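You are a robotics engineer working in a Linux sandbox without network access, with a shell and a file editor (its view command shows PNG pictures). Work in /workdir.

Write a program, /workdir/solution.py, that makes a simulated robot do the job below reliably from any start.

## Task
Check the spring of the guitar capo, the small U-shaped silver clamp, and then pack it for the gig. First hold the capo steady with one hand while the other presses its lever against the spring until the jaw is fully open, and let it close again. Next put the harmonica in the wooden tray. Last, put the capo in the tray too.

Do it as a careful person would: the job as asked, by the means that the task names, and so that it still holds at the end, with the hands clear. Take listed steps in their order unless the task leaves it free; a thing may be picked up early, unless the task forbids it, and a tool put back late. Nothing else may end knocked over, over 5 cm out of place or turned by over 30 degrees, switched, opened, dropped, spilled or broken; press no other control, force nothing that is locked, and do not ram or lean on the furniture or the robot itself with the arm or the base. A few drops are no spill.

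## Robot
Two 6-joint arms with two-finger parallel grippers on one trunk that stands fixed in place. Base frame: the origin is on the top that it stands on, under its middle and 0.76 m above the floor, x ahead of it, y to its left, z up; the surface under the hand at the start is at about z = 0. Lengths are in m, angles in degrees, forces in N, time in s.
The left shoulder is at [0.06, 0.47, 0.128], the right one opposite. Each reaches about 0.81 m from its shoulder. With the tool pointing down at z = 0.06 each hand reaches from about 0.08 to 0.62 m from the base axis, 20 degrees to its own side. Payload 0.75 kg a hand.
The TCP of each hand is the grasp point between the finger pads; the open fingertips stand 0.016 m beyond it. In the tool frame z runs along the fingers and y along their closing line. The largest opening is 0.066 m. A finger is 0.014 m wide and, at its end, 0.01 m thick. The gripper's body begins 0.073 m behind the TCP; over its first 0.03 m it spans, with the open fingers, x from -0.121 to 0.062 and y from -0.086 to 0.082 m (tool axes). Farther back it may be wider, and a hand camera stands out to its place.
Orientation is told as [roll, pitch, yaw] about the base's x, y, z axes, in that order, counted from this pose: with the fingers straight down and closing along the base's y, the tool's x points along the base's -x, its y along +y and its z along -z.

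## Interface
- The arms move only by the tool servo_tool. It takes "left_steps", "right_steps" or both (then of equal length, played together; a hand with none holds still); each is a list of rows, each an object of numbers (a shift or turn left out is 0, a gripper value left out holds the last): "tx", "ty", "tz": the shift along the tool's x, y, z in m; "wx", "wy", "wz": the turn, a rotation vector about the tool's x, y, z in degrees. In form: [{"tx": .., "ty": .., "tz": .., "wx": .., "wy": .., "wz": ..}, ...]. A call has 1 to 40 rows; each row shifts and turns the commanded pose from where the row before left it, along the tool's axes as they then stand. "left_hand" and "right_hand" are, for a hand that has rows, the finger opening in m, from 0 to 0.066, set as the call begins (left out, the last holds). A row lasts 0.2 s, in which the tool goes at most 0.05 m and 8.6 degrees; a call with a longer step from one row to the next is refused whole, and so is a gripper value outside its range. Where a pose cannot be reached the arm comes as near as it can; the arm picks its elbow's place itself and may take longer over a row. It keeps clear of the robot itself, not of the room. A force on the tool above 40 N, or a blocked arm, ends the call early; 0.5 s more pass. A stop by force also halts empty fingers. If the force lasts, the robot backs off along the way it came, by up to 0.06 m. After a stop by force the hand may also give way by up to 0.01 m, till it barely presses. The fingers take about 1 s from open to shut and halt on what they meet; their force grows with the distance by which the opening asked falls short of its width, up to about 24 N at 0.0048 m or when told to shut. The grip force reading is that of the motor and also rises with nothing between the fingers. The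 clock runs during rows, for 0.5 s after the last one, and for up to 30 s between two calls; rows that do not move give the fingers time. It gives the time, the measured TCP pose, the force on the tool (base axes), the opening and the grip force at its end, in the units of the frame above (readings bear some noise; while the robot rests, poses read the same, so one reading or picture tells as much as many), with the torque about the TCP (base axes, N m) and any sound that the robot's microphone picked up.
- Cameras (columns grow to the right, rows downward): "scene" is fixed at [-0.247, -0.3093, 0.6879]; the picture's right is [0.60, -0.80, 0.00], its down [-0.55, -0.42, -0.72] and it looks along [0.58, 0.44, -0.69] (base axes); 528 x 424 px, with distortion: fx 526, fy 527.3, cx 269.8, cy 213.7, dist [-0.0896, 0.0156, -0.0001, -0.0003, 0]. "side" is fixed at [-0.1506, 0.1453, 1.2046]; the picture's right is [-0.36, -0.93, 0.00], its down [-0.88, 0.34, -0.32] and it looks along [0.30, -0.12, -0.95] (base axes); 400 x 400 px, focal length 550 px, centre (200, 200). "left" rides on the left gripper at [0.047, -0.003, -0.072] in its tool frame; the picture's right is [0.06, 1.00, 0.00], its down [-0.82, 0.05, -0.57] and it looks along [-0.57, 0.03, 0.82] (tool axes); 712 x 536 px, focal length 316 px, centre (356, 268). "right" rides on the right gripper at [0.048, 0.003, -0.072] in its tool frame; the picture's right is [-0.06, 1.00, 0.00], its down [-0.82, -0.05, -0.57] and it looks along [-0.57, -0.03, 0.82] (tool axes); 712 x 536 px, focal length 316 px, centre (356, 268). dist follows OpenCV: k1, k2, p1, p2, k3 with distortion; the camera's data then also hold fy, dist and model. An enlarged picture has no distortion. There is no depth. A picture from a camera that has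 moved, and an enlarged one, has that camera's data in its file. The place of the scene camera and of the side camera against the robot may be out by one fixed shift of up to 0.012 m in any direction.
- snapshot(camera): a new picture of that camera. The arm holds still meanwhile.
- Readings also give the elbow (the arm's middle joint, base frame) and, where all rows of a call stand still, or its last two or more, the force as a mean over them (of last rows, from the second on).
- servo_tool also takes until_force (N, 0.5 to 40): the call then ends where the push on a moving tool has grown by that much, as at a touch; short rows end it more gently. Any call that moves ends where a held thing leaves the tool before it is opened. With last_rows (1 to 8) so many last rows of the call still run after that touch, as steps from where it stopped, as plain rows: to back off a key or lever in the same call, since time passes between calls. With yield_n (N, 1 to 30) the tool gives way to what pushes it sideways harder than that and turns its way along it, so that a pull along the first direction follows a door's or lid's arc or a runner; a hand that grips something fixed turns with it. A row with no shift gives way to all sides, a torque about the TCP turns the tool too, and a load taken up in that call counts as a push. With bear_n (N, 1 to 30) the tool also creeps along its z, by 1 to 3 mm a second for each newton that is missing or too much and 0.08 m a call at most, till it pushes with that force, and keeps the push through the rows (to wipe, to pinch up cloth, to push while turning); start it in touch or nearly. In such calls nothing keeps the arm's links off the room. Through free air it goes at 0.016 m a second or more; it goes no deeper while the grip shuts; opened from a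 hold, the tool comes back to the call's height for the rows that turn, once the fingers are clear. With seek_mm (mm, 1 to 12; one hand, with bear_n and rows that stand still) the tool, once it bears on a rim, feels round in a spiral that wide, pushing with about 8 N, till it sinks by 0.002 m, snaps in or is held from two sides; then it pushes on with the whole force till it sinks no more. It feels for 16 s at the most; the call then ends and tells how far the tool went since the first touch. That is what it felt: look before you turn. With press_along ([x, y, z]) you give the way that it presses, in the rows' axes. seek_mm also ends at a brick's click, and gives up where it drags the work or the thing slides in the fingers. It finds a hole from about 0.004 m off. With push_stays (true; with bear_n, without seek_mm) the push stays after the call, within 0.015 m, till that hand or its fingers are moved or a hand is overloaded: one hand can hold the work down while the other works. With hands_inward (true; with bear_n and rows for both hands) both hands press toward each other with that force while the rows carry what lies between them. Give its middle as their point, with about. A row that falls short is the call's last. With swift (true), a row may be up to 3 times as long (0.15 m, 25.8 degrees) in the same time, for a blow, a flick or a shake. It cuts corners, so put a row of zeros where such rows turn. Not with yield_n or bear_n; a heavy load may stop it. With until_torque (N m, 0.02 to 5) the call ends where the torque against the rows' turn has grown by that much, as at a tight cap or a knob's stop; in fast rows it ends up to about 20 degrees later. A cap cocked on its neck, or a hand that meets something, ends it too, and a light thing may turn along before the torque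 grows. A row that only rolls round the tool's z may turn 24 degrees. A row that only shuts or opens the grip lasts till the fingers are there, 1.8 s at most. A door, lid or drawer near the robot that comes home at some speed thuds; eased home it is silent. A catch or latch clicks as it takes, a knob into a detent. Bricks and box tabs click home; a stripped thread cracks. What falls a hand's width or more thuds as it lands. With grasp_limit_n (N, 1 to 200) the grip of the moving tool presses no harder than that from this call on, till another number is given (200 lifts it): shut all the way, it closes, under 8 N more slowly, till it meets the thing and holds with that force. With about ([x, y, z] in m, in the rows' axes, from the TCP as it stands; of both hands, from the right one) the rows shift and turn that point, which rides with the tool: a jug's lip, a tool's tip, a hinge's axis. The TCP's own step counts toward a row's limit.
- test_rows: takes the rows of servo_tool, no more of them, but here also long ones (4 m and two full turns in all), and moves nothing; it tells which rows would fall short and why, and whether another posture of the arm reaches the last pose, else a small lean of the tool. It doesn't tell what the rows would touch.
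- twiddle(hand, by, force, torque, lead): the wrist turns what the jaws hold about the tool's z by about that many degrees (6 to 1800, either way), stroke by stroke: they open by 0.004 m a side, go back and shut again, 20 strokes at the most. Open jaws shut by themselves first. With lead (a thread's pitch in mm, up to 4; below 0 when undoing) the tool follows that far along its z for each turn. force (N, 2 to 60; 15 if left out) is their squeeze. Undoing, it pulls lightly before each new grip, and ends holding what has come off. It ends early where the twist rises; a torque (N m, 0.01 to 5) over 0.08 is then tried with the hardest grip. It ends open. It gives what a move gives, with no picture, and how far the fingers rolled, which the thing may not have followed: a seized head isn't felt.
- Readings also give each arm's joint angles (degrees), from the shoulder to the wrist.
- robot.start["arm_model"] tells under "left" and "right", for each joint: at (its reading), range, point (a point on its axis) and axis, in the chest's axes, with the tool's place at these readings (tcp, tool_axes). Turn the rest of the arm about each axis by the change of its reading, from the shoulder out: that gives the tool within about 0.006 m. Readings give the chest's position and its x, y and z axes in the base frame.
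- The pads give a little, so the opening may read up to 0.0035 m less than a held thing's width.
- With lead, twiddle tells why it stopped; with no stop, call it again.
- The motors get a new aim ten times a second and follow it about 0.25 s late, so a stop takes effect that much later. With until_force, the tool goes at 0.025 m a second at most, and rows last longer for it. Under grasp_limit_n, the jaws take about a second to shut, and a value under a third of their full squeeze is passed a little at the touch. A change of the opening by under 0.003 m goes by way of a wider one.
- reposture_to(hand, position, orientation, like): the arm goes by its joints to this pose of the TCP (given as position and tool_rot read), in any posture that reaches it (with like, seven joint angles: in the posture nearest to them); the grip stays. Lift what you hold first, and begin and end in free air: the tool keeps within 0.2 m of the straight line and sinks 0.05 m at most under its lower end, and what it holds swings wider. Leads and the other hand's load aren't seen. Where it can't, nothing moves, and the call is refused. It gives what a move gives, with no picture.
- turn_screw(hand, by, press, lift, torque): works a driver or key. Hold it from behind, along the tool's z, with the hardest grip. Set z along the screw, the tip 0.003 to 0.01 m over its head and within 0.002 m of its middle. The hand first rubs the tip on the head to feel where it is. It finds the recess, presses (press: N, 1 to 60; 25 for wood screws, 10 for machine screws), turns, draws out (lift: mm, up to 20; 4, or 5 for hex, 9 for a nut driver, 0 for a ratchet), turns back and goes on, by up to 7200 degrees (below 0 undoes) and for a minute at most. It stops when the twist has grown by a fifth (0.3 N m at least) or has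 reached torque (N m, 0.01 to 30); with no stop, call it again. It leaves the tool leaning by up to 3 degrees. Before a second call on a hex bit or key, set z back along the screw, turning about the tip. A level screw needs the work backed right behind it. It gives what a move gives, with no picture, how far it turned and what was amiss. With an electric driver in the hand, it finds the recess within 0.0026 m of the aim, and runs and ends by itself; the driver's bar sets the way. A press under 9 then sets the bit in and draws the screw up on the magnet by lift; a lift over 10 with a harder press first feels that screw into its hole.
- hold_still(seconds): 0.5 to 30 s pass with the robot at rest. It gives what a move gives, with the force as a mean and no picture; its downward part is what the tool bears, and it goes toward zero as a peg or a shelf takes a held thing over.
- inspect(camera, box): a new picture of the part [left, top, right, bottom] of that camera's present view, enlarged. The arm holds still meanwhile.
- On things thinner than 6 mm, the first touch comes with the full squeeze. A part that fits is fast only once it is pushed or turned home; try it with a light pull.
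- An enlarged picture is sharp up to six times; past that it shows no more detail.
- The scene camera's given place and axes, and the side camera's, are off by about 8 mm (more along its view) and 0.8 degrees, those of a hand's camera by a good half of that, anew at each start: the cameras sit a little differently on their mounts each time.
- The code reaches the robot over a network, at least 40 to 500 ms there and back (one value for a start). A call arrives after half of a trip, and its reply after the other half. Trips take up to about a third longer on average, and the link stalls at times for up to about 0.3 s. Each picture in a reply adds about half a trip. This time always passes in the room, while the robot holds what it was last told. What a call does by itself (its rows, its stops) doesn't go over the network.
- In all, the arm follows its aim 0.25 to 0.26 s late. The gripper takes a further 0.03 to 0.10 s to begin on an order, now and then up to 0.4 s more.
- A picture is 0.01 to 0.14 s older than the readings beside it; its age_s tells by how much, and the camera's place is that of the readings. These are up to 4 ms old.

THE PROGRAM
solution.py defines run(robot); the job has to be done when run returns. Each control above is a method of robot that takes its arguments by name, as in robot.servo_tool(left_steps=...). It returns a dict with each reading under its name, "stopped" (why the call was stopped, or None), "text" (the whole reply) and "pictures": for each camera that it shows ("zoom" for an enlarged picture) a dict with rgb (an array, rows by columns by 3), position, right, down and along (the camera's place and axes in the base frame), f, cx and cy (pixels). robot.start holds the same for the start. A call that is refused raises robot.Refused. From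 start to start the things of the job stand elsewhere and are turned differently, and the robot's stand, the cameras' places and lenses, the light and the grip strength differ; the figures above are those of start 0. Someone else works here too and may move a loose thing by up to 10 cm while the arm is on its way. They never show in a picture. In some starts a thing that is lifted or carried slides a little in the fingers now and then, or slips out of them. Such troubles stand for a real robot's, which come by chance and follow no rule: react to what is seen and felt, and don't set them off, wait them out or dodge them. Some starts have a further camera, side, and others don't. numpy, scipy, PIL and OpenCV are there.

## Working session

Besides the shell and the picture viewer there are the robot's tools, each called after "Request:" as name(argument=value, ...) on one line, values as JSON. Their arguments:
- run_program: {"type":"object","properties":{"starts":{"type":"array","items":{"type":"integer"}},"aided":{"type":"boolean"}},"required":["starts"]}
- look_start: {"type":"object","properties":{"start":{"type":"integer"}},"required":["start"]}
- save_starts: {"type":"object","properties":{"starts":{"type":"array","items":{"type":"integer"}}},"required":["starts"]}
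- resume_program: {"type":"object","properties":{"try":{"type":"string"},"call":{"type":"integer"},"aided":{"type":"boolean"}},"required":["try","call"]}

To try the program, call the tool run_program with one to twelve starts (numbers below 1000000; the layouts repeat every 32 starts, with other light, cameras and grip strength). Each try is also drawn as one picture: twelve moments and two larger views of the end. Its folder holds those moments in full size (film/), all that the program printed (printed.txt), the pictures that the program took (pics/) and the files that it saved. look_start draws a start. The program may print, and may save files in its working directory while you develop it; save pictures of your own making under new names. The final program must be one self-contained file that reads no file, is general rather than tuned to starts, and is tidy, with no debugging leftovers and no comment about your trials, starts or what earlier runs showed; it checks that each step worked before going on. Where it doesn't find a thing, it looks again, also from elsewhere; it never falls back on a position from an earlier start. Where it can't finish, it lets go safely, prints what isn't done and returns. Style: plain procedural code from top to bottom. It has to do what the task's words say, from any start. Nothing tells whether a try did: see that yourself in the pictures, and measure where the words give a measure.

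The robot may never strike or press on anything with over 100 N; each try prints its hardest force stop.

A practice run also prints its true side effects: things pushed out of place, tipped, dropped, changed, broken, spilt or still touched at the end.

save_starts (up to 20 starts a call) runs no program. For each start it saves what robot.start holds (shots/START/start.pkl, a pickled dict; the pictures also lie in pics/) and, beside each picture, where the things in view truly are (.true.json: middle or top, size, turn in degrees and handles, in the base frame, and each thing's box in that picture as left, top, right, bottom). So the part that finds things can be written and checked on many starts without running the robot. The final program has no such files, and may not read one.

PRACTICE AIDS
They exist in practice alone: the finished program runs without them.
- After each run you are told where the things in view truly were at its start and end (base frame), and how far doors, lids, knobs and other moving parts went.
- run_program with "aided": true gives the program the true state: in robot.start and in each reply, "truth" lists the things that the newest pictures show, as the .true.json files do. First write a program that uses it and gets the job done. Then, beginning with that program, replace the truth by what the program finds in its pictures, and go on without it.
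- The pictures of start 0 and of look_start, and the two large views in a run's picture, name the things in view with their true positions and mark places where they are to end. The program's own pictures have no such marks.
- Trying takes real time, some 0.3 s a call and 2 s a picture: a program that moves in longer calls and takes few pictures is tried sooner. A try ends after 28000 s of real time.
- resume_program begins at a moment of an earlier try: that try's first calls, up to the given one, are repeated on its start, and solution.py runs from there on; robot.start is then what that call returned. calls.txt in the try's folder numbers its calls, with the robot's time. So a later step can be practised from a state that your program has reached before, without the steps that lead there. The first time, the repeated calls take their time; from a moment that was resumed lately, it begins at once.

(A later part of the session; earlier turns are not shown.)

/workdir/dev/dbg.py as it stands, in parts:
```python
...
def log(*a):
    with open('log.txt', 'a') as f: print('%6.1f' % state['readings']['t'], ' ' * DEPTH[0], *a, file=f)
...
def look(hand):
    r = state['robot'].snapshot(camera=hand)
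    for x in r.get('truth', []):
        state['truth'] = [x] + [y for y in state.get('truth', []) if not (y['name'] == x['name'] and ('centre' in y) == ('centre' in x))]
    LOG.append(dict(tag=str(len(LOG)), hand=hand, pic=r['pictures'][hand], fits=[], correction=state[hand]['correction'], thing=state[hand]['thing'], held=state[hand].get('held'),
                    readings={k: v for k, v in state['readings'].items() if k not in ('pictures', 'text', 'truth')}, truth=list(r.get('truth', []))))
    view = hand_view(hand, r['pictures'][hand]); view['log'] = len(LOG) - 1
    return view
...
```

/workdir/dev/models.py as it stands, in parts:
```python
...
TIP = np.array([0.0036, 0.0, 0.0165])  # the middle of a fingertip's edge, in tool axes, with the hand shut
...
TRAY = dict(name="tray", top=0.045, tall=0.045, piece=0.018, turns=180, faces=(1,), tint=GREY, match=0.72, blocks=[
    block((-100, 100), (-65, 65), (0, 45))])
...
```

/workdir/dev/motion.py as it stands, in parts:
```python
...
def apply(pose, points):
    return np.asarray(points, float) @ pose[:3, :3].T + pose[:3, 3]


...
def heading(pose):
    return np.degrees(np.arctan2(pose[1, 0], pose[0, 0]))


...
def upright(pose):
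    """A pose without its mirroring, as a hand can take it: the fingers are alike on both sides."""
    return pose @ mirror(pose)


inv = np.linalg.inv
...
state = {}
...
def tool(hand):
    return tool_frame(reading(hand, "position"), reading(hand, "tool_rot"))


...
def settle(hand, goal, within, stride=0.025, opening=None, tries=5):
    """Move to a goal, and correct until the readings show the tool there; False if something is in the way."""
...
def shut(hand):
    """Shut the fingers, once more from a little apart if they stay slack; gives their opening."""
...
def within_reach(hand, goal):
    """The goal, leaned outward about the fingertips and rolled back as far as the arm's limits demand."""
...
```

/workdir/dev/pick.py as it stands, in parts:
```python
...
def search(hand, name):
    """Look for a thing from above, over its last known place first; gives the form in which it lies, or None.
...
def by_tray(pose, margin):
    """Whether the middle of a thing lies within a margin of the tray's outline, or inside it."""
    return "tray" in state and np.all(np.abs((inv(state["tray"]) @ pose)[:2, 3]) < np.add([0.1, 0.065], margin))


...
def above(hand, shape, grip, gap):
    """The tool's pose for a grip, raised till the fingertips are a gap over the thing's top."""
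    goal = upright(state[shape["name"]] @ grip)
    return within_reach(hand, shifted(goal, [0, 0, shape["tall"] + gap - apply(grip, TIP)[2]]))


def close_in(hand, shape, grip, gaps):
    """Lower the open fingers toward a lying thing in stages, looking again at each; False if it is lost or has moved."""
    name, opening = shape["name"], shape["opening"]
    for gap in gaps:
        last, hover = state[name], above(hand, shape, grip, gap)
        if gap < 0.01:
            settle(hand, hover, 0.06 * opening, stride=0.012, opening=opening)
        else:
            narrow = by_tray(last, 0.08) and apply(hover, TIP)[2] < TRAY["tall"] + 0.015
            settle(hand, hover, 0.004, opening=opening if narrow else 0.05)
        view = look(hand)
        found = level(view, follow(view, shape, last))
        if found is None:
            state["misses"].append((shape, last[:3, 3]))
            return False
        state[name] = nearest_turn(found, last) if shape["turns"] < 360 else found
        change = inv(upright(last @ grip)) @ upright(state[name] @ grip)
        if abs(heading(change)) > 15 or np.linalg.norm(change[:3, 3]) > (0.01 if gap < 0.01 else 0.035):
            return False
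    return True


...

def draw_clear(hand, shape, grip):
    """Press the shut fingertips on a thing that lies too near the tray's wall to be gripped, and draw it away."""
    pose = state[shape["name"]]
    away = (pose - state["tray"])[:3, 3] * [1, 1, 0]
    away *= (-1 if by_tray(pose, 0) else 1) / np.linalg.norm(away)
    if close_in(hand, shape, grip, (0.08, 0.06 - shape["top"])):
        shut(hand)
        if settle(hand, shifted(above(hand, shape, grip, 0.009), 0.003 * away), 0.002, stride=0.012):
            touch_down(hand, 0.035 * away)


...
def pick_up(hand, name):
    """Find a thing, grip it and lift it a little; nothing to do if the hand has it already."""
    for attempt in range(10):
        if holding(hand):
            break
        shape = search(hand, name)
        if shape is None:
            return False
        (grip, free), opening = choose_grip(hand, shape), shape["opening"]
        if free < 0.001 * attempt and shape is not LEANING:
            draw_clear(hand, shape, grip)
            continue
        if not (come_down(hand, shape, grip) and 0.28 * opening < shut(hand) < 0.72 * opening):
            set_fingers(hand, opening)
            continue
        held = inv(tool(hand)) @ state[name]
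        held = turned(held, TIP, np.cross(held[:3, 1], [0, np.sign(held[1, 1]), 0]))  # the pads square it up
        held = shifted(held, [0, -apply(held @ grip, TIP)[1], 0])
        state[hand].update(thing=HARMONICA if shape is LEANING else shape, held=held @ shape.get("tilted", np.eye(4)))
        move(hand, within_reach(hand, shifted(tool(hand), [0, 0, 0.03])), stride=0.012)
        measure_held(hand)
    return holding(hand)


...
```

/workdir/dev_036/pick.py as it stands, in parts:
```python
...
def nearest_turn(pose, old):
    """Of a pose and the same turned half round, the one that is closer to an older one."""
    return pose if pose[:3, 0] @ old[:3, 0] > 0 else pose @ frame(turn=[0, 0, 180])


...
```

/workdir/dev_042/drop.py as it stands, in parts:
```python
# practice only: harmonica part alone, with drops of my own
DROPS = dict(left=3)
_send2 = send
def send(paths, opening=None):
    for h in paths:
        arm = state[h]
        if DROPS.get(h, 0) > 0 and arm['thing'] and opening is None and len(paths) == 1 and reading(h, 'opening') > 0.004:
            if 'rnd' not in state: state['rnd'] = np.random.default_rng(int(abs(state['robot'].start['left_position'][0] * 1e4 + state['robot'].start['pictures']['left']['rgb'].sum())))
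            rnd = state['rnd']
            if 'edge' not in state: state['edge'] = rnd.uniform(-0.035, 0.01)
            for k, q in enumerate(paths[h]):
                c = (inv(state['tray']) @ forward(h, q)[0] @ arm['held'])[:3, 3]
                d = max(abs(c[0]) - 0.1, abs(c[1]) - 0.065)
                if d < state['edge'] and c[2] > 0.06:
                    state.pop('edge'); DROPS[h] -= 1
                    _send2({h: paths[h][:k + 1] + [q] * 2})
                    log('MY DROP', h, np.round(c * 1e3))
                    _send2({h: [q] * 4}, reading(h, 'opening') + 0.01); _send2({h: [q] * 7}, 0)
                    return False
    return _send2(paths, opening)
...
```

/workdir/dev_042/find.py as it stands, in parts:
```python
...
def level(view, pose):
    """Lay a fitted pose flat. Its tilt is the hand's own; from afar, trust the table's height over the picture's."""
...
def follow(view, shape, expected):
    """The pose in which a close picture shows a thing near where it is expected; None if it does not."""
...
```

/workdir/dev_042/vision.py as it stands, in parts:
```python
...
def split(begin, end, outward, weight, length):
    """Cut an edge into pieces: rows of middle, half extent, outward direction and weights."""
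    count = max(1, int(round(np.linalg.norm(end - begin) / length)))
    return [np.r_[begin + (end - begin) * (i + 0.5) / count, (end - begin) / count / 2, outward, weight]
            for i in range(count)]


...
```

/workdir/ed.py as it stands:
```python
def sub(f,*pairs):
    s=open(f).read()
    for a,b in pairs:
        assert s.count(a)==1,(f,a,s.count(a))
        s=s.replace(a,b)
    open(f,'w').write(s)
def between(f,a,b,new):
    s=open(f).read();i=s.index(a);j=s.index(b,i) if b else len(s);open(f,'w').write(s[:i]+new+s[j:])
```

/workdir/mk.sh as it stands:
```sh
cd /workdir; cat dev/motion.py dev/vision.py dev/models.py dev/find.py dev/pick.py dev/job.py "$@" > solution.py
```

```bash
cd /workdir; for s in 43 45 47 55; do echo "== $s"; grep "MY DROP\|< choose\|< come_down\|STOPPED\|< seen_in\|< set_down\|SOUND\|draw_clear\|TOUCH\|< search harm" runs/043_start$s/log.txt | cut -c1-110| head -50; done
```

```text
== 43
  17.4    < search harmonica
  17.4    < choose_grip (-3.6 0.0 24.5 | 180.0 0.0 -0.0) 0.0500
  33.0    < come_down True
  47.6     MY DROP left [-17.  44.  98.]
  54.7    < search harmonica
  54.7    < choose_grip (20.4 -4.0 26.8 | -166.0 0.0 -0.0) 0.0046
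  71.7    < come_down True
  82.2    < search harmonica
  82.2    < choose_grip (20.4 -4.0 26.8 | -166.0 0.0 -0.0) 0.0084
  98.2    < come_down True
 108.6    < search harmonica
 108.6    < choose_grip (20.4 -4.0 26.8 | -166.0 0.0 -0.0) 0.0094
 117.7    < come_down False
 125.8    < search harmonica
 125.8    < choose_grip (-3.6 0.0 24.5 | 180.0 0.0 -0.0) 0.0090
 141.2    < come_down True
 148.2    MY DROP left [21. -3. 66.]
 157.2    < search harmonica
 157.2    < choose_grip (-3.6 0.0 24.5 | 180.0 0.0 -0.0) 0.0093
 172.7    < come_down True
 179.7    MY DROP left [19.  1. 69.]
 189.0    < search harmonica
 189.0    < choose_grip (-3.6 0.0 24.5 | 180.0 0.0 -0.0) 0.0124
 204.6    < come_down True
 212.4    STOPPED stopped in row 8 (left hand): the held thing left the tool; the commanded pose is now the me
 215.0    < search harmonica
 215.0    < choose_grip (3.6 0.0 24.5 | 180.0 0.0 180.0) 0.0140
 229.5    < come_down False
 237.0    < search harmonica
 237.0    < choose_grip (-3.6 0.0 24.5 | 180.0 0.0 -0.0) 0.0139
 250.0    < come_down False
 257.5    < search harmonica
 257.5    < choose_grip (3.6 0.0 24.5 | 180.0 0.0 180.0) 0.0140
 271.3    < come_down True
 298.8     TOUCH left [135.3  29.7  31.1] [ 0.3 -1.9 -7.1] [ 2. -2.  8.] 0.0269 None
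 303.8    < set_down True
 311.0   < seen_in_tray (-32.5 1.4 6.0 | 0.0 0.0 40.9)
== 45
  17.1    < search harmonica
  17.1    < choose_grip (-3.6 0.0 24.5 | 180.0 0.0 -0.0) 0.0500
  34.0    < come_down True
  47.2     MY DROP left [-21.  43.  99.]
  57.4    < search harmonica-edge
  57.4    < choose_grip (-27.6 4.0 26.8 | 166.0 0.0 0.0) 0.0046
  67.8    < come_down False
  74.4    < search harmonica-edge
  74.4    < choose_grip (8.4 -4.0 26.8 | -166.0 0.0 -0.0) 0.0040
  89.4    < come_down True
  97.6     MY DROP left [-34. -49. 104.]
  99.2     SOUND heard: thud
 104.4    < search harmonica
 104.4    < choose_grip (-3.6 0.0 24.5 | 180.0 0.0 -0.0) 0.0125
 116.1    < come_down True
 122.2    MY DROP left [-49.  -4.  76.]
 130.5    < search harmonica
 130.5    < choose_grip (-3.6 2.0 25.8 | 173.0 0.0 0.0) 0.0097
 143.4    < come_down True
 167.5     TOUCH left [151.1  87.8  36.8] [  0.4  -0.7 -10. ] [ 0. -2.  8.] 0.027 None
 171.9    < set_down True
 179.1   < seen_in_tray (-30.5 5.5 6.0 | 0.0 0.0 40.2)
== 47
  19.3    < search harmonica
  19.3    < choose_grip (-3.6 0.0 24.5 | 180.0 0.0 -0.0) 0.0500
  33.6    < come_down True
  44.9     MY DROP left [-21.  53.  99.]
  52.0    < search harmonica-edge
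  52.0    < choose_grip (3.6 2.0 25.8 | -173.0 0.0 180.0) 0.0100
  66.9    < come_down True
  73.4    MY DROP left [ -9. -15.  67.]
  81.8    < search harmonica-edge
  81.8    < choose_grip (3.6 2.0 25.8 | -173.0 0.0 180.0) 0.0076
  90.6    < come_down False
  98.0    < search harmonica-edge
  98.0    < choose_grip (-20.4 -4.0 26.8 | 166.0 0.0 180.0) 0.0033
 113.4    < come_down True
 122.0     MY DROP left [  8.  35. 120.]
 123.6     SOUND heard: thud
 128.3    < search harmonica
 128.3    < choose_grip (3.6 -2.0 25.8 | 173.0 0.0 -180.0) -0.0147
 128.3    > draw_clear left harmonica (3.6 -2.0 25.8 | 173.0 0.0 -180.0)
 149.2     TOUCH left [178.3  71.5  43.9] [ -1.9 -31.9  -2.5] [-2. 17.  7.] 0.0001 None
 149.2    < draw_clear None
 153.7    < search harmonica
 153.7    < choose_grip (3.6 -2.0 25.8 | 173.0 0.0 -180.0) 0.0118
 167.5    < come_down True
 191.1     TOUCH left [137.3  39.6  36.8] [  0.3  -1.  -12.9] [1. 1. 8.] 0.0271 None
 196.5    < set_down True
 203.9   < seen_in_tray (-33.4 1.3 6.0 | 0.0 0.0 38.9)
== 55
  15.1    < search harmonica
  15.1    < choose_grip (-3.6 0.0 24.5 | 180.0 0.0 -0.0) 0.0145
  29.0    < come_down True
  39.7     MY DROP left [  5.  43. 101.]
  46.1    < search harmonica-edge
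  46.1    < choose_grip (-3.6 0.0 24.5 | 180.0 0.0 -0.0) 0.0131
  60.1    < come_down True
  66.3    MY DROP left [36.  7. 61.]
  75.8    < search harmonica-edge
  75.8    < choose_grip (-3.6 0.0 24.5 | 180.0 0.0 -0.0) 0.0105
  90.0    < come_down True
  96.2    MY DROP left [30.  1. 61.]
 105.7    < search harmonica
 105.7    < choose_grip (-3.6 2.0 25.8 | 173.0 0.0 0.0) 0.0068
 118.8    < come_down True
 144.8     TOUCH left [194.2  37.5  32.7] [ 0.6 -1.  -9.3] [ 0. -2.  7.] 0.0271 None
 149.5    < set_down True
 156.8   < seen_in_tray (-33.0 -0.2 6.0 | 0.0 0.0 41.2)
```

```bash
cd /workdir; awk '$1>47 && $1<126' runs/043_start43/log.txt | grep -v GAP | cut -c1-165 | head -70; awk '$1>214 && $1<252' runs/043_start43/log.txt | grep -v GAP | cut -c1-165 | head -50
```

```text
  47.6     MY DROP left [-17.  44.  98.]
  49.4     fingers left 0.0374 0.0374 0.0
  52.0     fingers left 0.0000 0.0 23.8
  52.0     move left [144  24 125] err [16.1 43.8 -1.8] 18.8 F [0 4 2] open 0.0 R 
  52.0    < hover_over_tray False
  52.0   < put_in_tray False
  52.0   > pick_up left harmonica
  52.0    > search left harmonica
  54.7     fingers left 0.0660 0.0659 0.0
  54.7     move left [126  65 230] err [ 1.4 -1.5 -5.8] 0.8 F [ 0  3 -8] open 0.0659 R 
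  54.7     FIT 7 harmonica (182.9 -12.2 -2.3 | 2.2 0.7 164.2) jaw -0.0 m 0.98 s 0.80 TRUE [0.167, 0.002, 0.017] 162.0 -0.0
  54.7    < search harmonica
  54.7    > choose_grip left harmonica
  54.7     > follow_tray view (173.0 20.2 0.0 | 0.0 0.0 1.8)
  54.7      FIT 8 tray (182.4 20.5 3.9 | 0.2 -1.9 1.5) jaw 0.0 m 0.99 s 0.86 TRUE [0.17, 0.03, 0.023] 0.0 -0.0
  54.7     < follow_tray (183.5 19.9 1.0 | 0.4 -1.7 1.0)
  54.7     FIT 8 harmonica (183.0 -12.2 -2.5 | 2.0 0.7 164.4) jaw -0.0 m 0.97 s 0.80 TRUE [0.167, 0.002, 0.017] 162.0 -0.0
  54.7    < choose_grip (20.4 -4.0 26.8 | -166.0 0.0 -0.0) 0.0046
  54.7    > come_down left harmonica (20.4 -4.0 26.8 | -166.0 0.0 -0.0)
  60.7     fingers left 0.0500 0.0504 0.1
  60.7     move left [162   7 117] err [0.  1.1 4.3] 0.5 F [ 1 -2  6] open 0.0504 R 
  62.3     move left [162   7 117] err [-0.1  0.3  0.3] 0.3 F [-1  0  5] open 0.0504 R 
  62.3     FIT 9 harmonica (170.2 -8.0 2.8 | 2.0 1.9 164.0) jaw -0.0 m 0.96 s 1.00 TRUE [0.167, 0.002, 0.017] 162.0 -0.0
  62.3     FIT 9 harmonica (175.2 -10.6 -4.5 | 0.7 -0.3 164.1) jaw 0.0 m 0.89 s 1.00 TRUE [0.167, 0.002, 0.017] 162.0 -0.0
  64.9     fingers left 0.0420 0.042 0.1
  64.9     move left [150   5  67] err [-0.7 -1.  -0.3] 0.1 F [ 2 -2  6] open 0.042 R 
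  64.9     FIT 10 harmonica (167.2 -10.7 -1.9 | 1.7 3.0 161.9) jaw -0.0 m 0.98 s 1.00 TRUE [0.167, 0.002, 0.017] 162.0 -0.0
  64.9     FIT 10 harmonica (166.1 -7.3 5.7 | 0.3 0.9 162.6) jaw -0.0 m 0.94 s 1.00 TRUE [0.167, 0.002, 0.017] 162.0 -0.0
  67.6     move left [148   2  45] err [ 0.5  0.4 -1.4] 0.2 F [-1  5  3] open 0.042 R 
  67.6     FIT 11 harmonica (164.8 -10.5 -1.6 | 2.8 0.7 162.0) jaw -0.0 m 0.97 s 1.00 TRUE [0.167, 0.002, 0.017] 162.0 -0.0
  67.6     FIT 11 harmonica (164.9 -9.9 -1.3 | 1.0 0.3 162.0) jaw 0.0 m 0.97 s 1.00 TRUE [0.167, 0.002, 0.017] 162.0 -0.0
  70.1     move left [146   1  26] err [ 1.  -0.4  2.8] 0.2 F [ 2 -4 13] open 0.0421 R 
  71.7     move left [146   1  26] err [ 0.9 -0.4  2.9] 0.4 F [ 2 -3 18] open 0.0423 R 
  71.7    < come_down True
  74.1    fingers left 0.0000 0.0304 32.8
  76.5    fingers left 0.0420 0.042 0.1
  76.5    > search left harmonica
  78.9     move left [145  -2 120] err [-1.4  2.7 -8.5] 0.9 F [ 2 -3 -7] open 0.0425 R 
  82.2     fingers left 0.0660 0.066 0.0
  82.2     move left [135  -9 230] err [-2.2 -0.5  2.7] 0.6 F [ -3  22 -11] open 0.066 R 
  82.2     FIT 12 harmonica (176.6 -8.6 1.0 | -1.4 1.7 163.6) jaw -0.0 m 1.00 s 1.00 TRUE [0.166, 0.004, 0.017] 161.0 -0.0
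  82.2    < search harmonica
  82.2    > choose_grip left harmonica
  82.2     > follow_tray view (184.3 27.4 -6.0 | 0.0 0.0 0.8)
  82.2      FIT 13 tray (176.4 16.4 -0.6 | -1.4 -2.3 0.7) jaw 0.0 m 1.00 s 0.92 TRUE [0.168, 0.029, 0.023] -1.0 -0.0
  82.2     < follow_tray (177.5 17.1 -4.4 | -1.4 -2.0 0.7)
  82.2     FIT 13 harmonica (176.4 -8.6 1.3 | -1.5 1.4 163.3) jaw 0.0 m 1.00 s 1.00 TRUE [0.166, 0.004, 0.017] 161.0 -0.0
  82.2    < choose_grip (20.4 -4.0 26.8 | -166.0 0.0 -0.0) 0.0084
  82.2    > come_down left harmonica (20.4 -4.0 26.8 | -166.0 0.0 -0.0)
  88.7     fingers left 0.0500 0.05 0.0
  88.7     move left [150  -2 117] err [ 0.7  1.  -1.4] 0.6 F [  3 -19   1] open 0.05 R 
  88.7     FIT 14 harmonica (168.5 -6.2 2.5 | 0.3 2.5 161.6) jaw -0.0 m 0.98 s 1.00 TRUE [0.166, 0.004, 0.017] 161.0 -0.0
  88.7     FIT 14 harmonica (168.2 -6.0 3.3 | 0.3 1.2 161.5) jaw -0.0 m 0.98 s 1.00 TRUE [0.166, 0.004, 0.017] 161.0 -0.0
  91.3     fingers left 0.0420 0.0416 0.0
  91.3     move left [149   5  68] err [ 0.3 -0.2  2.5] 0.3 F [ 1 -2  6] open 0.0416 R 
  91.3     FIT 15 harmonica (166.1 -8.4 0.9 | 2.1 5.2 160.7) jaw -0.0 m 1.00 s 1.00 TRUE [0.166, 0.004, 0.017] 161.0 -0.0
  91.3     FIT 15 harmonica (164.6 -5.2 6.1 | 0.4 0.6 160.7) jaw 0.0 m 0.96 s 1.00 TRUE [0.166, 0.004, 0.017] 161.0 -0.0
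  94.0     move left [148   5  45] err [-0.6 -0.1  0.4] 0.5 F [ 2 -2  6] open 0.0416 R 
  94.0     FIT 16 harmonica (163.7 -8.7 1.2 | 3.5 3.7 160.4) jaw -0.0 m 1.00 s 1.00 TRUE [0.166, 0.004, 0.017] 161.0 -0.0
  94.0     FIT 16 harmonica (163.4 -7.8 1.3 | 0.7 1.2 159.7) jaw 0.0 m 0.95 s 1.00 TRUE [0.166, 0.004, 0.017] 161.0 -0.0
  96.6     move left [145   3  27] err [-1.2 -0.8  1.5] 0.3 F [ 2 -2 12] open 0.042 R 
  98.2     move left [145   3  27] err [-1.1 -0.6  1.4] 0.3 F [ 0 -1 14] open 0.0422 R 
  98.2    < come_down True
 100.5    fingers left 0.0000 0.0304 32.9
 103.0    fingers left 0.0420 0.0418 0.0
 103.0    > search left harmonica
 105.4     move left [145   1 120] err [-0.8  2.2 -8. ] 0.9 F [ 0 -2 -9] open 0.0427 R 
 108.6     fingers left 0.0660 0.066 0.0
 108.6     move left [133  -7 230] err [-1.5 -0.   3.3] 0.6 F [ -4  23 -11] open 0.066 R 
 108.6     FIT 17 harmonica (178.6 -6.8 0.0 | -1.8 1.8 159.7) jaw -0.0 m 1.00 s 1.00 TRUE [0.167, 0.006, 0.017] 157.0 -0.0
 215.0     fingers left 0.0660 0.0659 0.1
 215.0     move left [170  18 230] err [-1.1  0.1 -6.2] 0.4 F [-3 15 -8] open 0.0659 R 
 215.0     FIT 39 harmonica (219.0 16.1 -9.6 | -0.2 1.0 -4.5) jaw 0.0 m 0.99 s 1.00 TRUE [0.206, 0.026, 0.017] 173.0 -0.0
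 215.0    < search harmonica
 215.0    > choose_grip left harmonica
 215.0     > follow_tray view (183.3 17.5 -6.0 | 0.0 0.0 -2.8)
 215.0      FIT 40 tray (182.3 18.1 -3.6 | 0.1 -1.2 -2.4) jaw -0.0 m 0.99 s 0.75 TRUE [0.168, 0.029, 0.023] -4.0 -0.0
 215.0     < follow_tray (182.1 18.2 -6.2 | 0.1 -1.1 -2.3)
 215.0     FIT 40 harmonica (218.9 16.1 -9.4 | -0.1 1.0 -4.5) jaw 0.0 m 0.99 s 1.00 TRUE [0.206, 0.026, 0.017] 173.0 -0.0
 215.0    < choose_grip (3.6 0.0 24.5 | 180.0 0.0 180.0) 0.0140
 215.0    > come_down left harmonica (3.6 0.0 24.5 | 180.0 0.0 180.0)
 221.1     fingers left 0.0500 0.0501 0.1
 221.1     move left [223  16 117] err [1.9 0.7 5.6] 0.6 F [ 1 -2  6] open 0.0501 R 
 222.7     move left [223  16 117] err [0.2 0.6 0.2] 0.3 F [ 2 -2  7] open 0.0501 R 
 222.7     FIT 41 harmonica (209.3 15.5 -7.7 | -0.3 -1.3 172.7) jaw -0.0 m 1.00 s 1.00 TRUE [0.206, 0.026, 0.017] 173.0 -0.0
 222.7     FIT 41 harmonica (219.6 15.1 4.1 | -0.1 -0.2 -6.5) jaw -0.0 m 0.72 s 1.00 TRUE [0.206, 0.026, 0.017] 173.0 -0.0
 225.3     fingers left 0.0420 0.0417 0.0
 225.3     move left [214  14  66] err [-0.6 -1.2  0.3] 0.2 F [ 1 -3  6] open 0.0417 R 
 225.3     FIT 42 harmonica (193.5 17.9 7.3 | 0.3 4.6 172.6) jaw -0.0 m 0.95 s 0.82 TRUE [0.206, 0.026, 0.017] 173.0 -0.0
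 225.3     FIT 42 harmonica (206.7 16.3 8.1 | 0.0 -1.6 -7.1) jaw -0.0 m 0.84 s 1.00 TRUE [0.206, 0.026, 0.017] 173.0 -0.0
 227.9     move left [195  18  48] err [-0.6  1.3 -3.5] 0.7 F [  6 -18  -1] open 0.0417 R 
 229.5     move left [195  18  48] err [ 0.2 -0.2 -0.6] 0.1 F [-1 -1 -8] open 0.0417 R 
 229.5     FIT 43 harmonica (205.6 16.7 -4.1 | 0.0 -1.3 172.8) jaw -0.0 m 1.00 s 1.00 TRUE [0.206, 0.026, 0.017] 173.0 -0.0
 229.5     FIT 43 harmonica (195.7 18.5 3.8 | -0.2 -1.1 -6.6) jaw -0.0 m 0.75 s 1.00 TRUE [0.206, 0.026, 0.017] 173.0 -0.0
 229.5    < come_down False
 232.3    > search left harmonica
 234.6     move left [195  17 120] err [-0.1  0.7 -0.3] 0.2 F [-1  0 -8] open 0.0417 R 
 237.0     fingers left 0.0660 0.0659 0.1
 237.0     move left [176  17 230] err [ 0.2 -0.6  2.7] 0.4 F [ -4  19 -10] open 0.0659 R 
 237.0     FIT 44 harmonica (219.2 16.3 -9.6 | 0.1 -0.6 175.0) jaw -0.0 m 0.99 s 1.00 TRUE [0.206, 0.026, 0.017] 173.0 -0.0
 237.0    < search harmonica
 237.0    > choose_grip left harmonica
 237.0     > follow_tray view (186.3 18.7 -6.0 | 0.0 0.0 -2.3)
 237.0      FIT 45 tray (182.8 18.8 -4.3 | 0.1 -0.4 -1.4) jaw 0.0 m 0.85 s 0.75 TRUE [0.168, 0.029, 0.023] -4.0 -0.0
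 237.0     < follow_tray (182.5 18.3 -6.4 | 0.1 -0.4 -1.9)
 237.0     FIT 45 harmonica (219.2 16.0 -9.4 | 0.6 -0.6 175.7) jaw -0.0 m 0.98 s 1.00 TRUE [0.206, 0.026, 0.017] 173.0 -0.0
 237.0    < choose_grip (-3.6 0.0 24.5 | 180.0 0.0 -0.0) 0.0139
 237.0    > come_down left harmonica (-3.6 0.0 24.5 | 180.0 0.0 -0.0)
 242.9     fingers left 0.0500 0.0499 0.0
 242.9     move left [223  16 117] err [-0.3  1.1  2.1] 0.3 F [ 0 -2  6] open 0.0499 R 
 242.9     FIT 46 harmonica (209.3 17.4 -5.0 | -0.1 -3.2 174.2) jaw -0.0 m 0.97 s 1.00 TRUE [0.206, 0.026, 0.017] 173.0 -0.0
 242.9     FIT 46 harmonica (216.5 16.1 3.8 | -0.0 0.2 173.7) jaw -0.0 m 0.78 s 1.00 TRUE [0.206, 0.026, 0.017] 173.0 -0.0
 245.6     fingers left 0.0420 0.0417 0.1
 245.6     move left [218  16  66] err [-0.7 -1.4 -0.4] 0.3 F [ 2 -3  6] open 0.0417 R 
 245.6     FIT 47 harmonica (194.2 18.3 6.4 | 0.2 4.8 172.6) jaw 0.0 m 0.97 s 0.79 TRUE [0.206, 0.026, 0.017] 173.0 -0.0
 245.6     FIT 47 harmonica (217.1 16.0 3.8 | -0.0 0.1 173.4) jaw -0.0 m 0.75 s 1.00 TRUE [0.206, 0.026, 0.017] 173.0 -0.0
 248.4     move left [195  18  47] err [ 1.3  1.8 -3.4] 0.4 F [  6 -18  -3] open 0.0417 R 
 250.0     move left [195  18  47] err [-0.5  0.3 -0.8] 0.3 F [ 1  0 -8] open 0.0417 R 
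 250.0     FIT 48 harmonica (205.6 16.5 -4.5 | 0.2 -1.6 172.8) jaw -0.0 m 1.00 s 1.00 TRUE [0.206, 0.026, 0.017] 173.0 -0.0
 250.0     FIT 48 harmonica (195.2 18.5 3.9 | 0.2 0.7 173.1) jaw -0.0 m 0.73 s 1.00 TRUE [0.206, 0.026, 0.017] 173.0 -0.0
```

```bash
cd /workdir; cat > t64.py <<'EOF'
import glob,re,sys,numpy as np
for d in sorted(sum([glob.glob('runs/%s_*'%r) for r in sys.argv[1:]],[])):
    T=open(d+'/log.txt').read().split('\n'); out=[]; on=False
    for l in T:
        if '> come_down' in l: on=True; G=[]; nm=l.split()[4][0]; fits=[]
        elif on and ' move ' in l:
            g=np.array(re.search(r'\[([-\d ]+)\]',l)[1].split(),float)
            if not G or np.abs(g-G[-1]).max()>0: G.append(g)
        elif on and 'FIT' in l: fits.append(float(re.search(r' m ([\d.]+)',l)[1]))
        elif '< come_down' in l:
            on=False; ok='True' in l
            out.append(nm+':'+'/'.join('%.0f'%np.linalg.norm((b-a)[:2]) for a,b in zip(G,G[1:]))+('' if ok else ' F(%.2f)'%max(fits[-2:])))
    print(d[5:],*out,sep='  ')
EOF
python t64.py 039 040 042
```

```text
039_start0  c:15/5/2  h:12/6/2
039_start1  c:17/6/1  h:7/2/1
039_start10  c:4/4/1  h:6/2/1
039_start2  c:17/2/0  h:6/5/3  h:4/4/2
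039_start3  c:5/3/1  h:2/3/1
039_start34  c:20/1/0  h:3/3/2
039_start4  c:7/3/1  h:20/2/1
039_start5  c:6/1/0  h:4 F(0.22)  h:4/0/1
039_start7  c:20/3/1  h:10/2/1
039_start9  c:11 F(0.52)  c:8/1/0  h:5/2/3
040_start43  c:11/2/3  h:8 F(0.26)  h:6/4/3  h: F(0.69)  h: F(0.59)  h: F(0.55)  h: F(0.68)  h: F(0.61)  h: F(0.47)  h: F(0.62)  h: F(0.48)
040_start45  c:9 F(0.54)  c:11/3/2  h: F(0.74)  h:22/3/3
040_start47  c:13/6/1  h:8 F(0.29)  h:1/2/1
040_start48  c:7/4/1  h:7/4/0
040_start49  c:29/3/0  h:1/4/7
040_start50  c:7 F(0.41)  c:4/10/1  h:5/1/1
040_start51  c:7/5/1  c:14/7/1  h:18/2/1
040_start53  c:3/3/0  h:9/5/2
040_start55  c:7/3/1  h:4/1/0
040_start56  c:2/3/1  h:9 F(0.17)  h:9/2/2  h:8/2/2
042_start102  c:15/11/3  h:2/3/1
042_start104  c:7/5/1  h:7/3/1
042_start108  c:14 F(0.58)  c:4/5/0  h:8/2/1
042_start110  c:15/2/0  h:6/8/8
042_start116  c:5 F(0.45)  c: F(0.96)  c:4/1/1  h:11/4/3
042_start118  c:5 F(0.46)  c:12/1/1  h:9/1/1
042_start121  c:4 F(0.45)  c:14/1/2  h:14/3/1
042_start122  c:1 F(0.50)  c:7/1/1  h:18/4/1  c:8/3/0
042_start123  c:2/3/1  h:10/2/1
042_start127  c:11/2/1  h:18/5/1
```

```bash
cd /workdir; cat > /tmp/e.py <<'EOF'
exec(open('ed.py').read())
between('dev/pick.py','def close_in(','def draw_clear(','''def close_in(hand, shape, grip, gap):
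    """Bring the open fingers a gap over a lying thing and look again; gives how far off it was, or None if it is lost."""
    name, opening = shape["name"], shape["opening"]
    last, hover = state[name], above(hand, shape, grip, gap)
    if gap < 0.01:
        settle(hand, hover, 0.06 * opening, stride=0.012, opening=opening)
    else:
        narrow = by_tray(last, 0.08) and apply(hover, TIP)[2] < TRAY["tall"] + 0.015
        settle(hand, hover, 0.004, opening=opening if narrow else 0.05)
    view = look(hand)
    found = level(view, follow(view, shape, last))
    if found is None:
        state["misses"].append((shape, last[:3, 3]))
        return None
    state[name] = nearest_turn(found, last) if shape["turns"] < 360 else found
    change = inv(upright(last @ grip)) @ upright(state[name] @ grip)
    off = np.linalg.norm(change[:3, 3])
    return off if abs(heading(change)) < 15 and off < (0.02 if gap < 0.01 else 0.035) else None


def come_down(hand, shape, grip):
    """Lower the open fingers around a lying thing in stages; False if it has moved or something is in their way."""
    for gap in (0.08, 0.03, 0.005, 0.005):
        off = close_in(hand, shape, grip, gap)
        if off is None:
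            return False
        if gap < 0.01 and off < 0.007:
            goal = within_reach(hand, upright(state[shape["name"]] @ grip))
            settle(hand, goal, 0.0015, stride=0.012, tries=2)
            return np.linalg.norm(tool(hand)[:3, 3] - goal[:3, 3]) < 0.009
    return False


''')
sub('dev/pick.py',
('''    if close_in(hand, shape, grip, (0.08, 0.06 - shape["top"])):
''','''    if all(close_in(hand, shape, grip, gap) is not None for gap in (0.08, 0.045)):
'''),
('0.28 * opening < shut(hand) < 0.72 * opening','0.28 * opening < shut(hand) < 0.76 * opening'))
EOF
python /tmp/e.py; sed -n '/^def by_tray/,/^def holding/p' dev/pick.py
```

```text
def by_tray(pose, margin):
    """Whether the middle of a thing lies within a margin of the tray's outline, or inside it."""
    return "tray" in state and np.all(np.abs((inv(state["tray"]) @ pose)[:2, 3]) < np.add([0.1, 0.065], margin))


def choose_grip(hand, shape):
    """The tool's pose on a lying thing that is most upright, keeps the fingers off the tray and suits the wrist.

    Also gives the room that it leaves them."""
    pose = state[shape["name"]]
    if by_tray(pose, 0.08):
        view = look(hand)
        tray, seen = follow_tray(view, state["tray"]), sight(view, shape, pose[:2, 3], 0.04)
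        if tray is not None and seen is not None:
            state["tray"] = upright(pose) @ inv(upright(against_tray(view, tray, nearest_turn(seen, pose))))
    options = []
    for x, y, z, yaw, cost in shape["holds"]:
        for lean in range(-21, 22, 7):
            grip = tool_frame(np.array([x, y, z + 0.2 * abs(lean)]) / 1000, [lean, 0, yaw]) @ frame(-TIP)
            goal, free = within_reach(hand, upright(pose @ grip)), 0.05
            if by_tray(pose, 0.08):
                fingers = apply(inv(state["tray"]) @ goal, finger_points(shape["opening"] + 0.005))
                free = room(fingers) if by_tray(pose, 0) else clearance(fingers, np.eye(4), [TRAY["blocks"][0][0]])
            slant, strain = np.degrees(np.arcsin(goal[2, 1])), abs(posture(hand, goal)[5]) / 100
            demerit = cost + (slant / 10) ** 2 + (lean / 14) ** 2 + max(0, 0.008 - free) / 0.001 + strain
            options.append((demerit, len(options), grip, free))
    return min(options)[2:]


def above(hand, shape, grip, gap):
    """The tool's pose for a grip, raised till the fingertips are a gap over the thing's top."""
    goal = upright(state[shape["name"]] @ grip)
    return within_reach(hand, shifted(goal, [0, 0, shape["tall"] + gap - apply(grip, TIP)[2]]))


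def close_in(hand, shape, grip, gap):
    """Bring the open fingers a gap over a lying thing and look again; gives how far off it was, or None if it is lost."""
    name, opening = shape["name"], shape["opening"]
    last, hover = state[name], above(hand, shape, grip, gap)
    if gap < 0.01:
        settle(hand, hover, 0.06 * opening, stride=0.012, opening=opening)
    else:
        narrow = by_tray(last, 0.08) and apply(hover, TIP)[2] < TRAY["tall"] + 0.015
        settle(hand, hover, 0.004, opening=opening if narrow else 0.05)
    view = look(hand)
    found = level(view, follow(view, shape, last))
    if found is None:
        state["misses"].append((shape, last[:3, 3]))
        return None
    state[name] = nearest_turn(found, last) if shape["turns"] < 360 else found
    change = inv(upright(last @ grip)) @ upright(state[name] @ grip)
    off = np.linalg.norm(change[:3, 3])
    return off if abs(heading(change)) < 15 and off < (0.02 if gap < 0.01 else 0.035) else None


def come_down(hand, shape, grip):
    """Lower the open fingers around a lying thing in stages; False if it has moved or something is in their way."""
    for gap in (0.08, 0.03, 0.005, 0.005):
        off = close_in(hand, shape, grip, gap)
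        if off is None:
            return False
        if gap < 0.01 and off < 0.007:
            goal = within_reach(hand, upright(state[shape["name"]] @ grip))
            settle(hand, goal, 0.0015, stride=0.012, tries=2)
            return np.linalg.norm(tool(hand)[:3, 3] - goal[:3, 3]) < 0.009
    return False


def draw_clear(hand, shape, grip):
    """Press the shut fingertips on a thing that lies too near the tray's wall to be gripped, and draw it away."""
    pose = state[shape["name"]]
    away = (pose - state["tray"])[:3, 3] * [1, 1, 0]
    away *= (-1 if by_tray(pose, 0) else 1) / np.linalg.norm(away)
    if all(close_in(hand, shape, grip, gap) is not None for gap in (0.08, 0.045)):
        shut(hand)
        if settle(hand, shifted(above(hand, shape, grip, 0.009), 0.003 * away), 0.002, stride=0.012):
            touch_down(hand, 0.035 * away)


def holding(hand):
```

```bash
cd /workdir; sed -e 's/DROPS = dict(left=3)/DROPS = dict(right=3)/' -e '/^def pack_capo/d' -e 's/rnd.uniform(-0.035, 0.01)/rnd.uniform(-0.03, 0.015)/' dev/drop.py > dev/drop2.py; sh mk.sh dev/dbg.py dev/drop2.py; python -c "import ast;ast.parse(open('solution.py').read())"
```

```text
(no output)
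```

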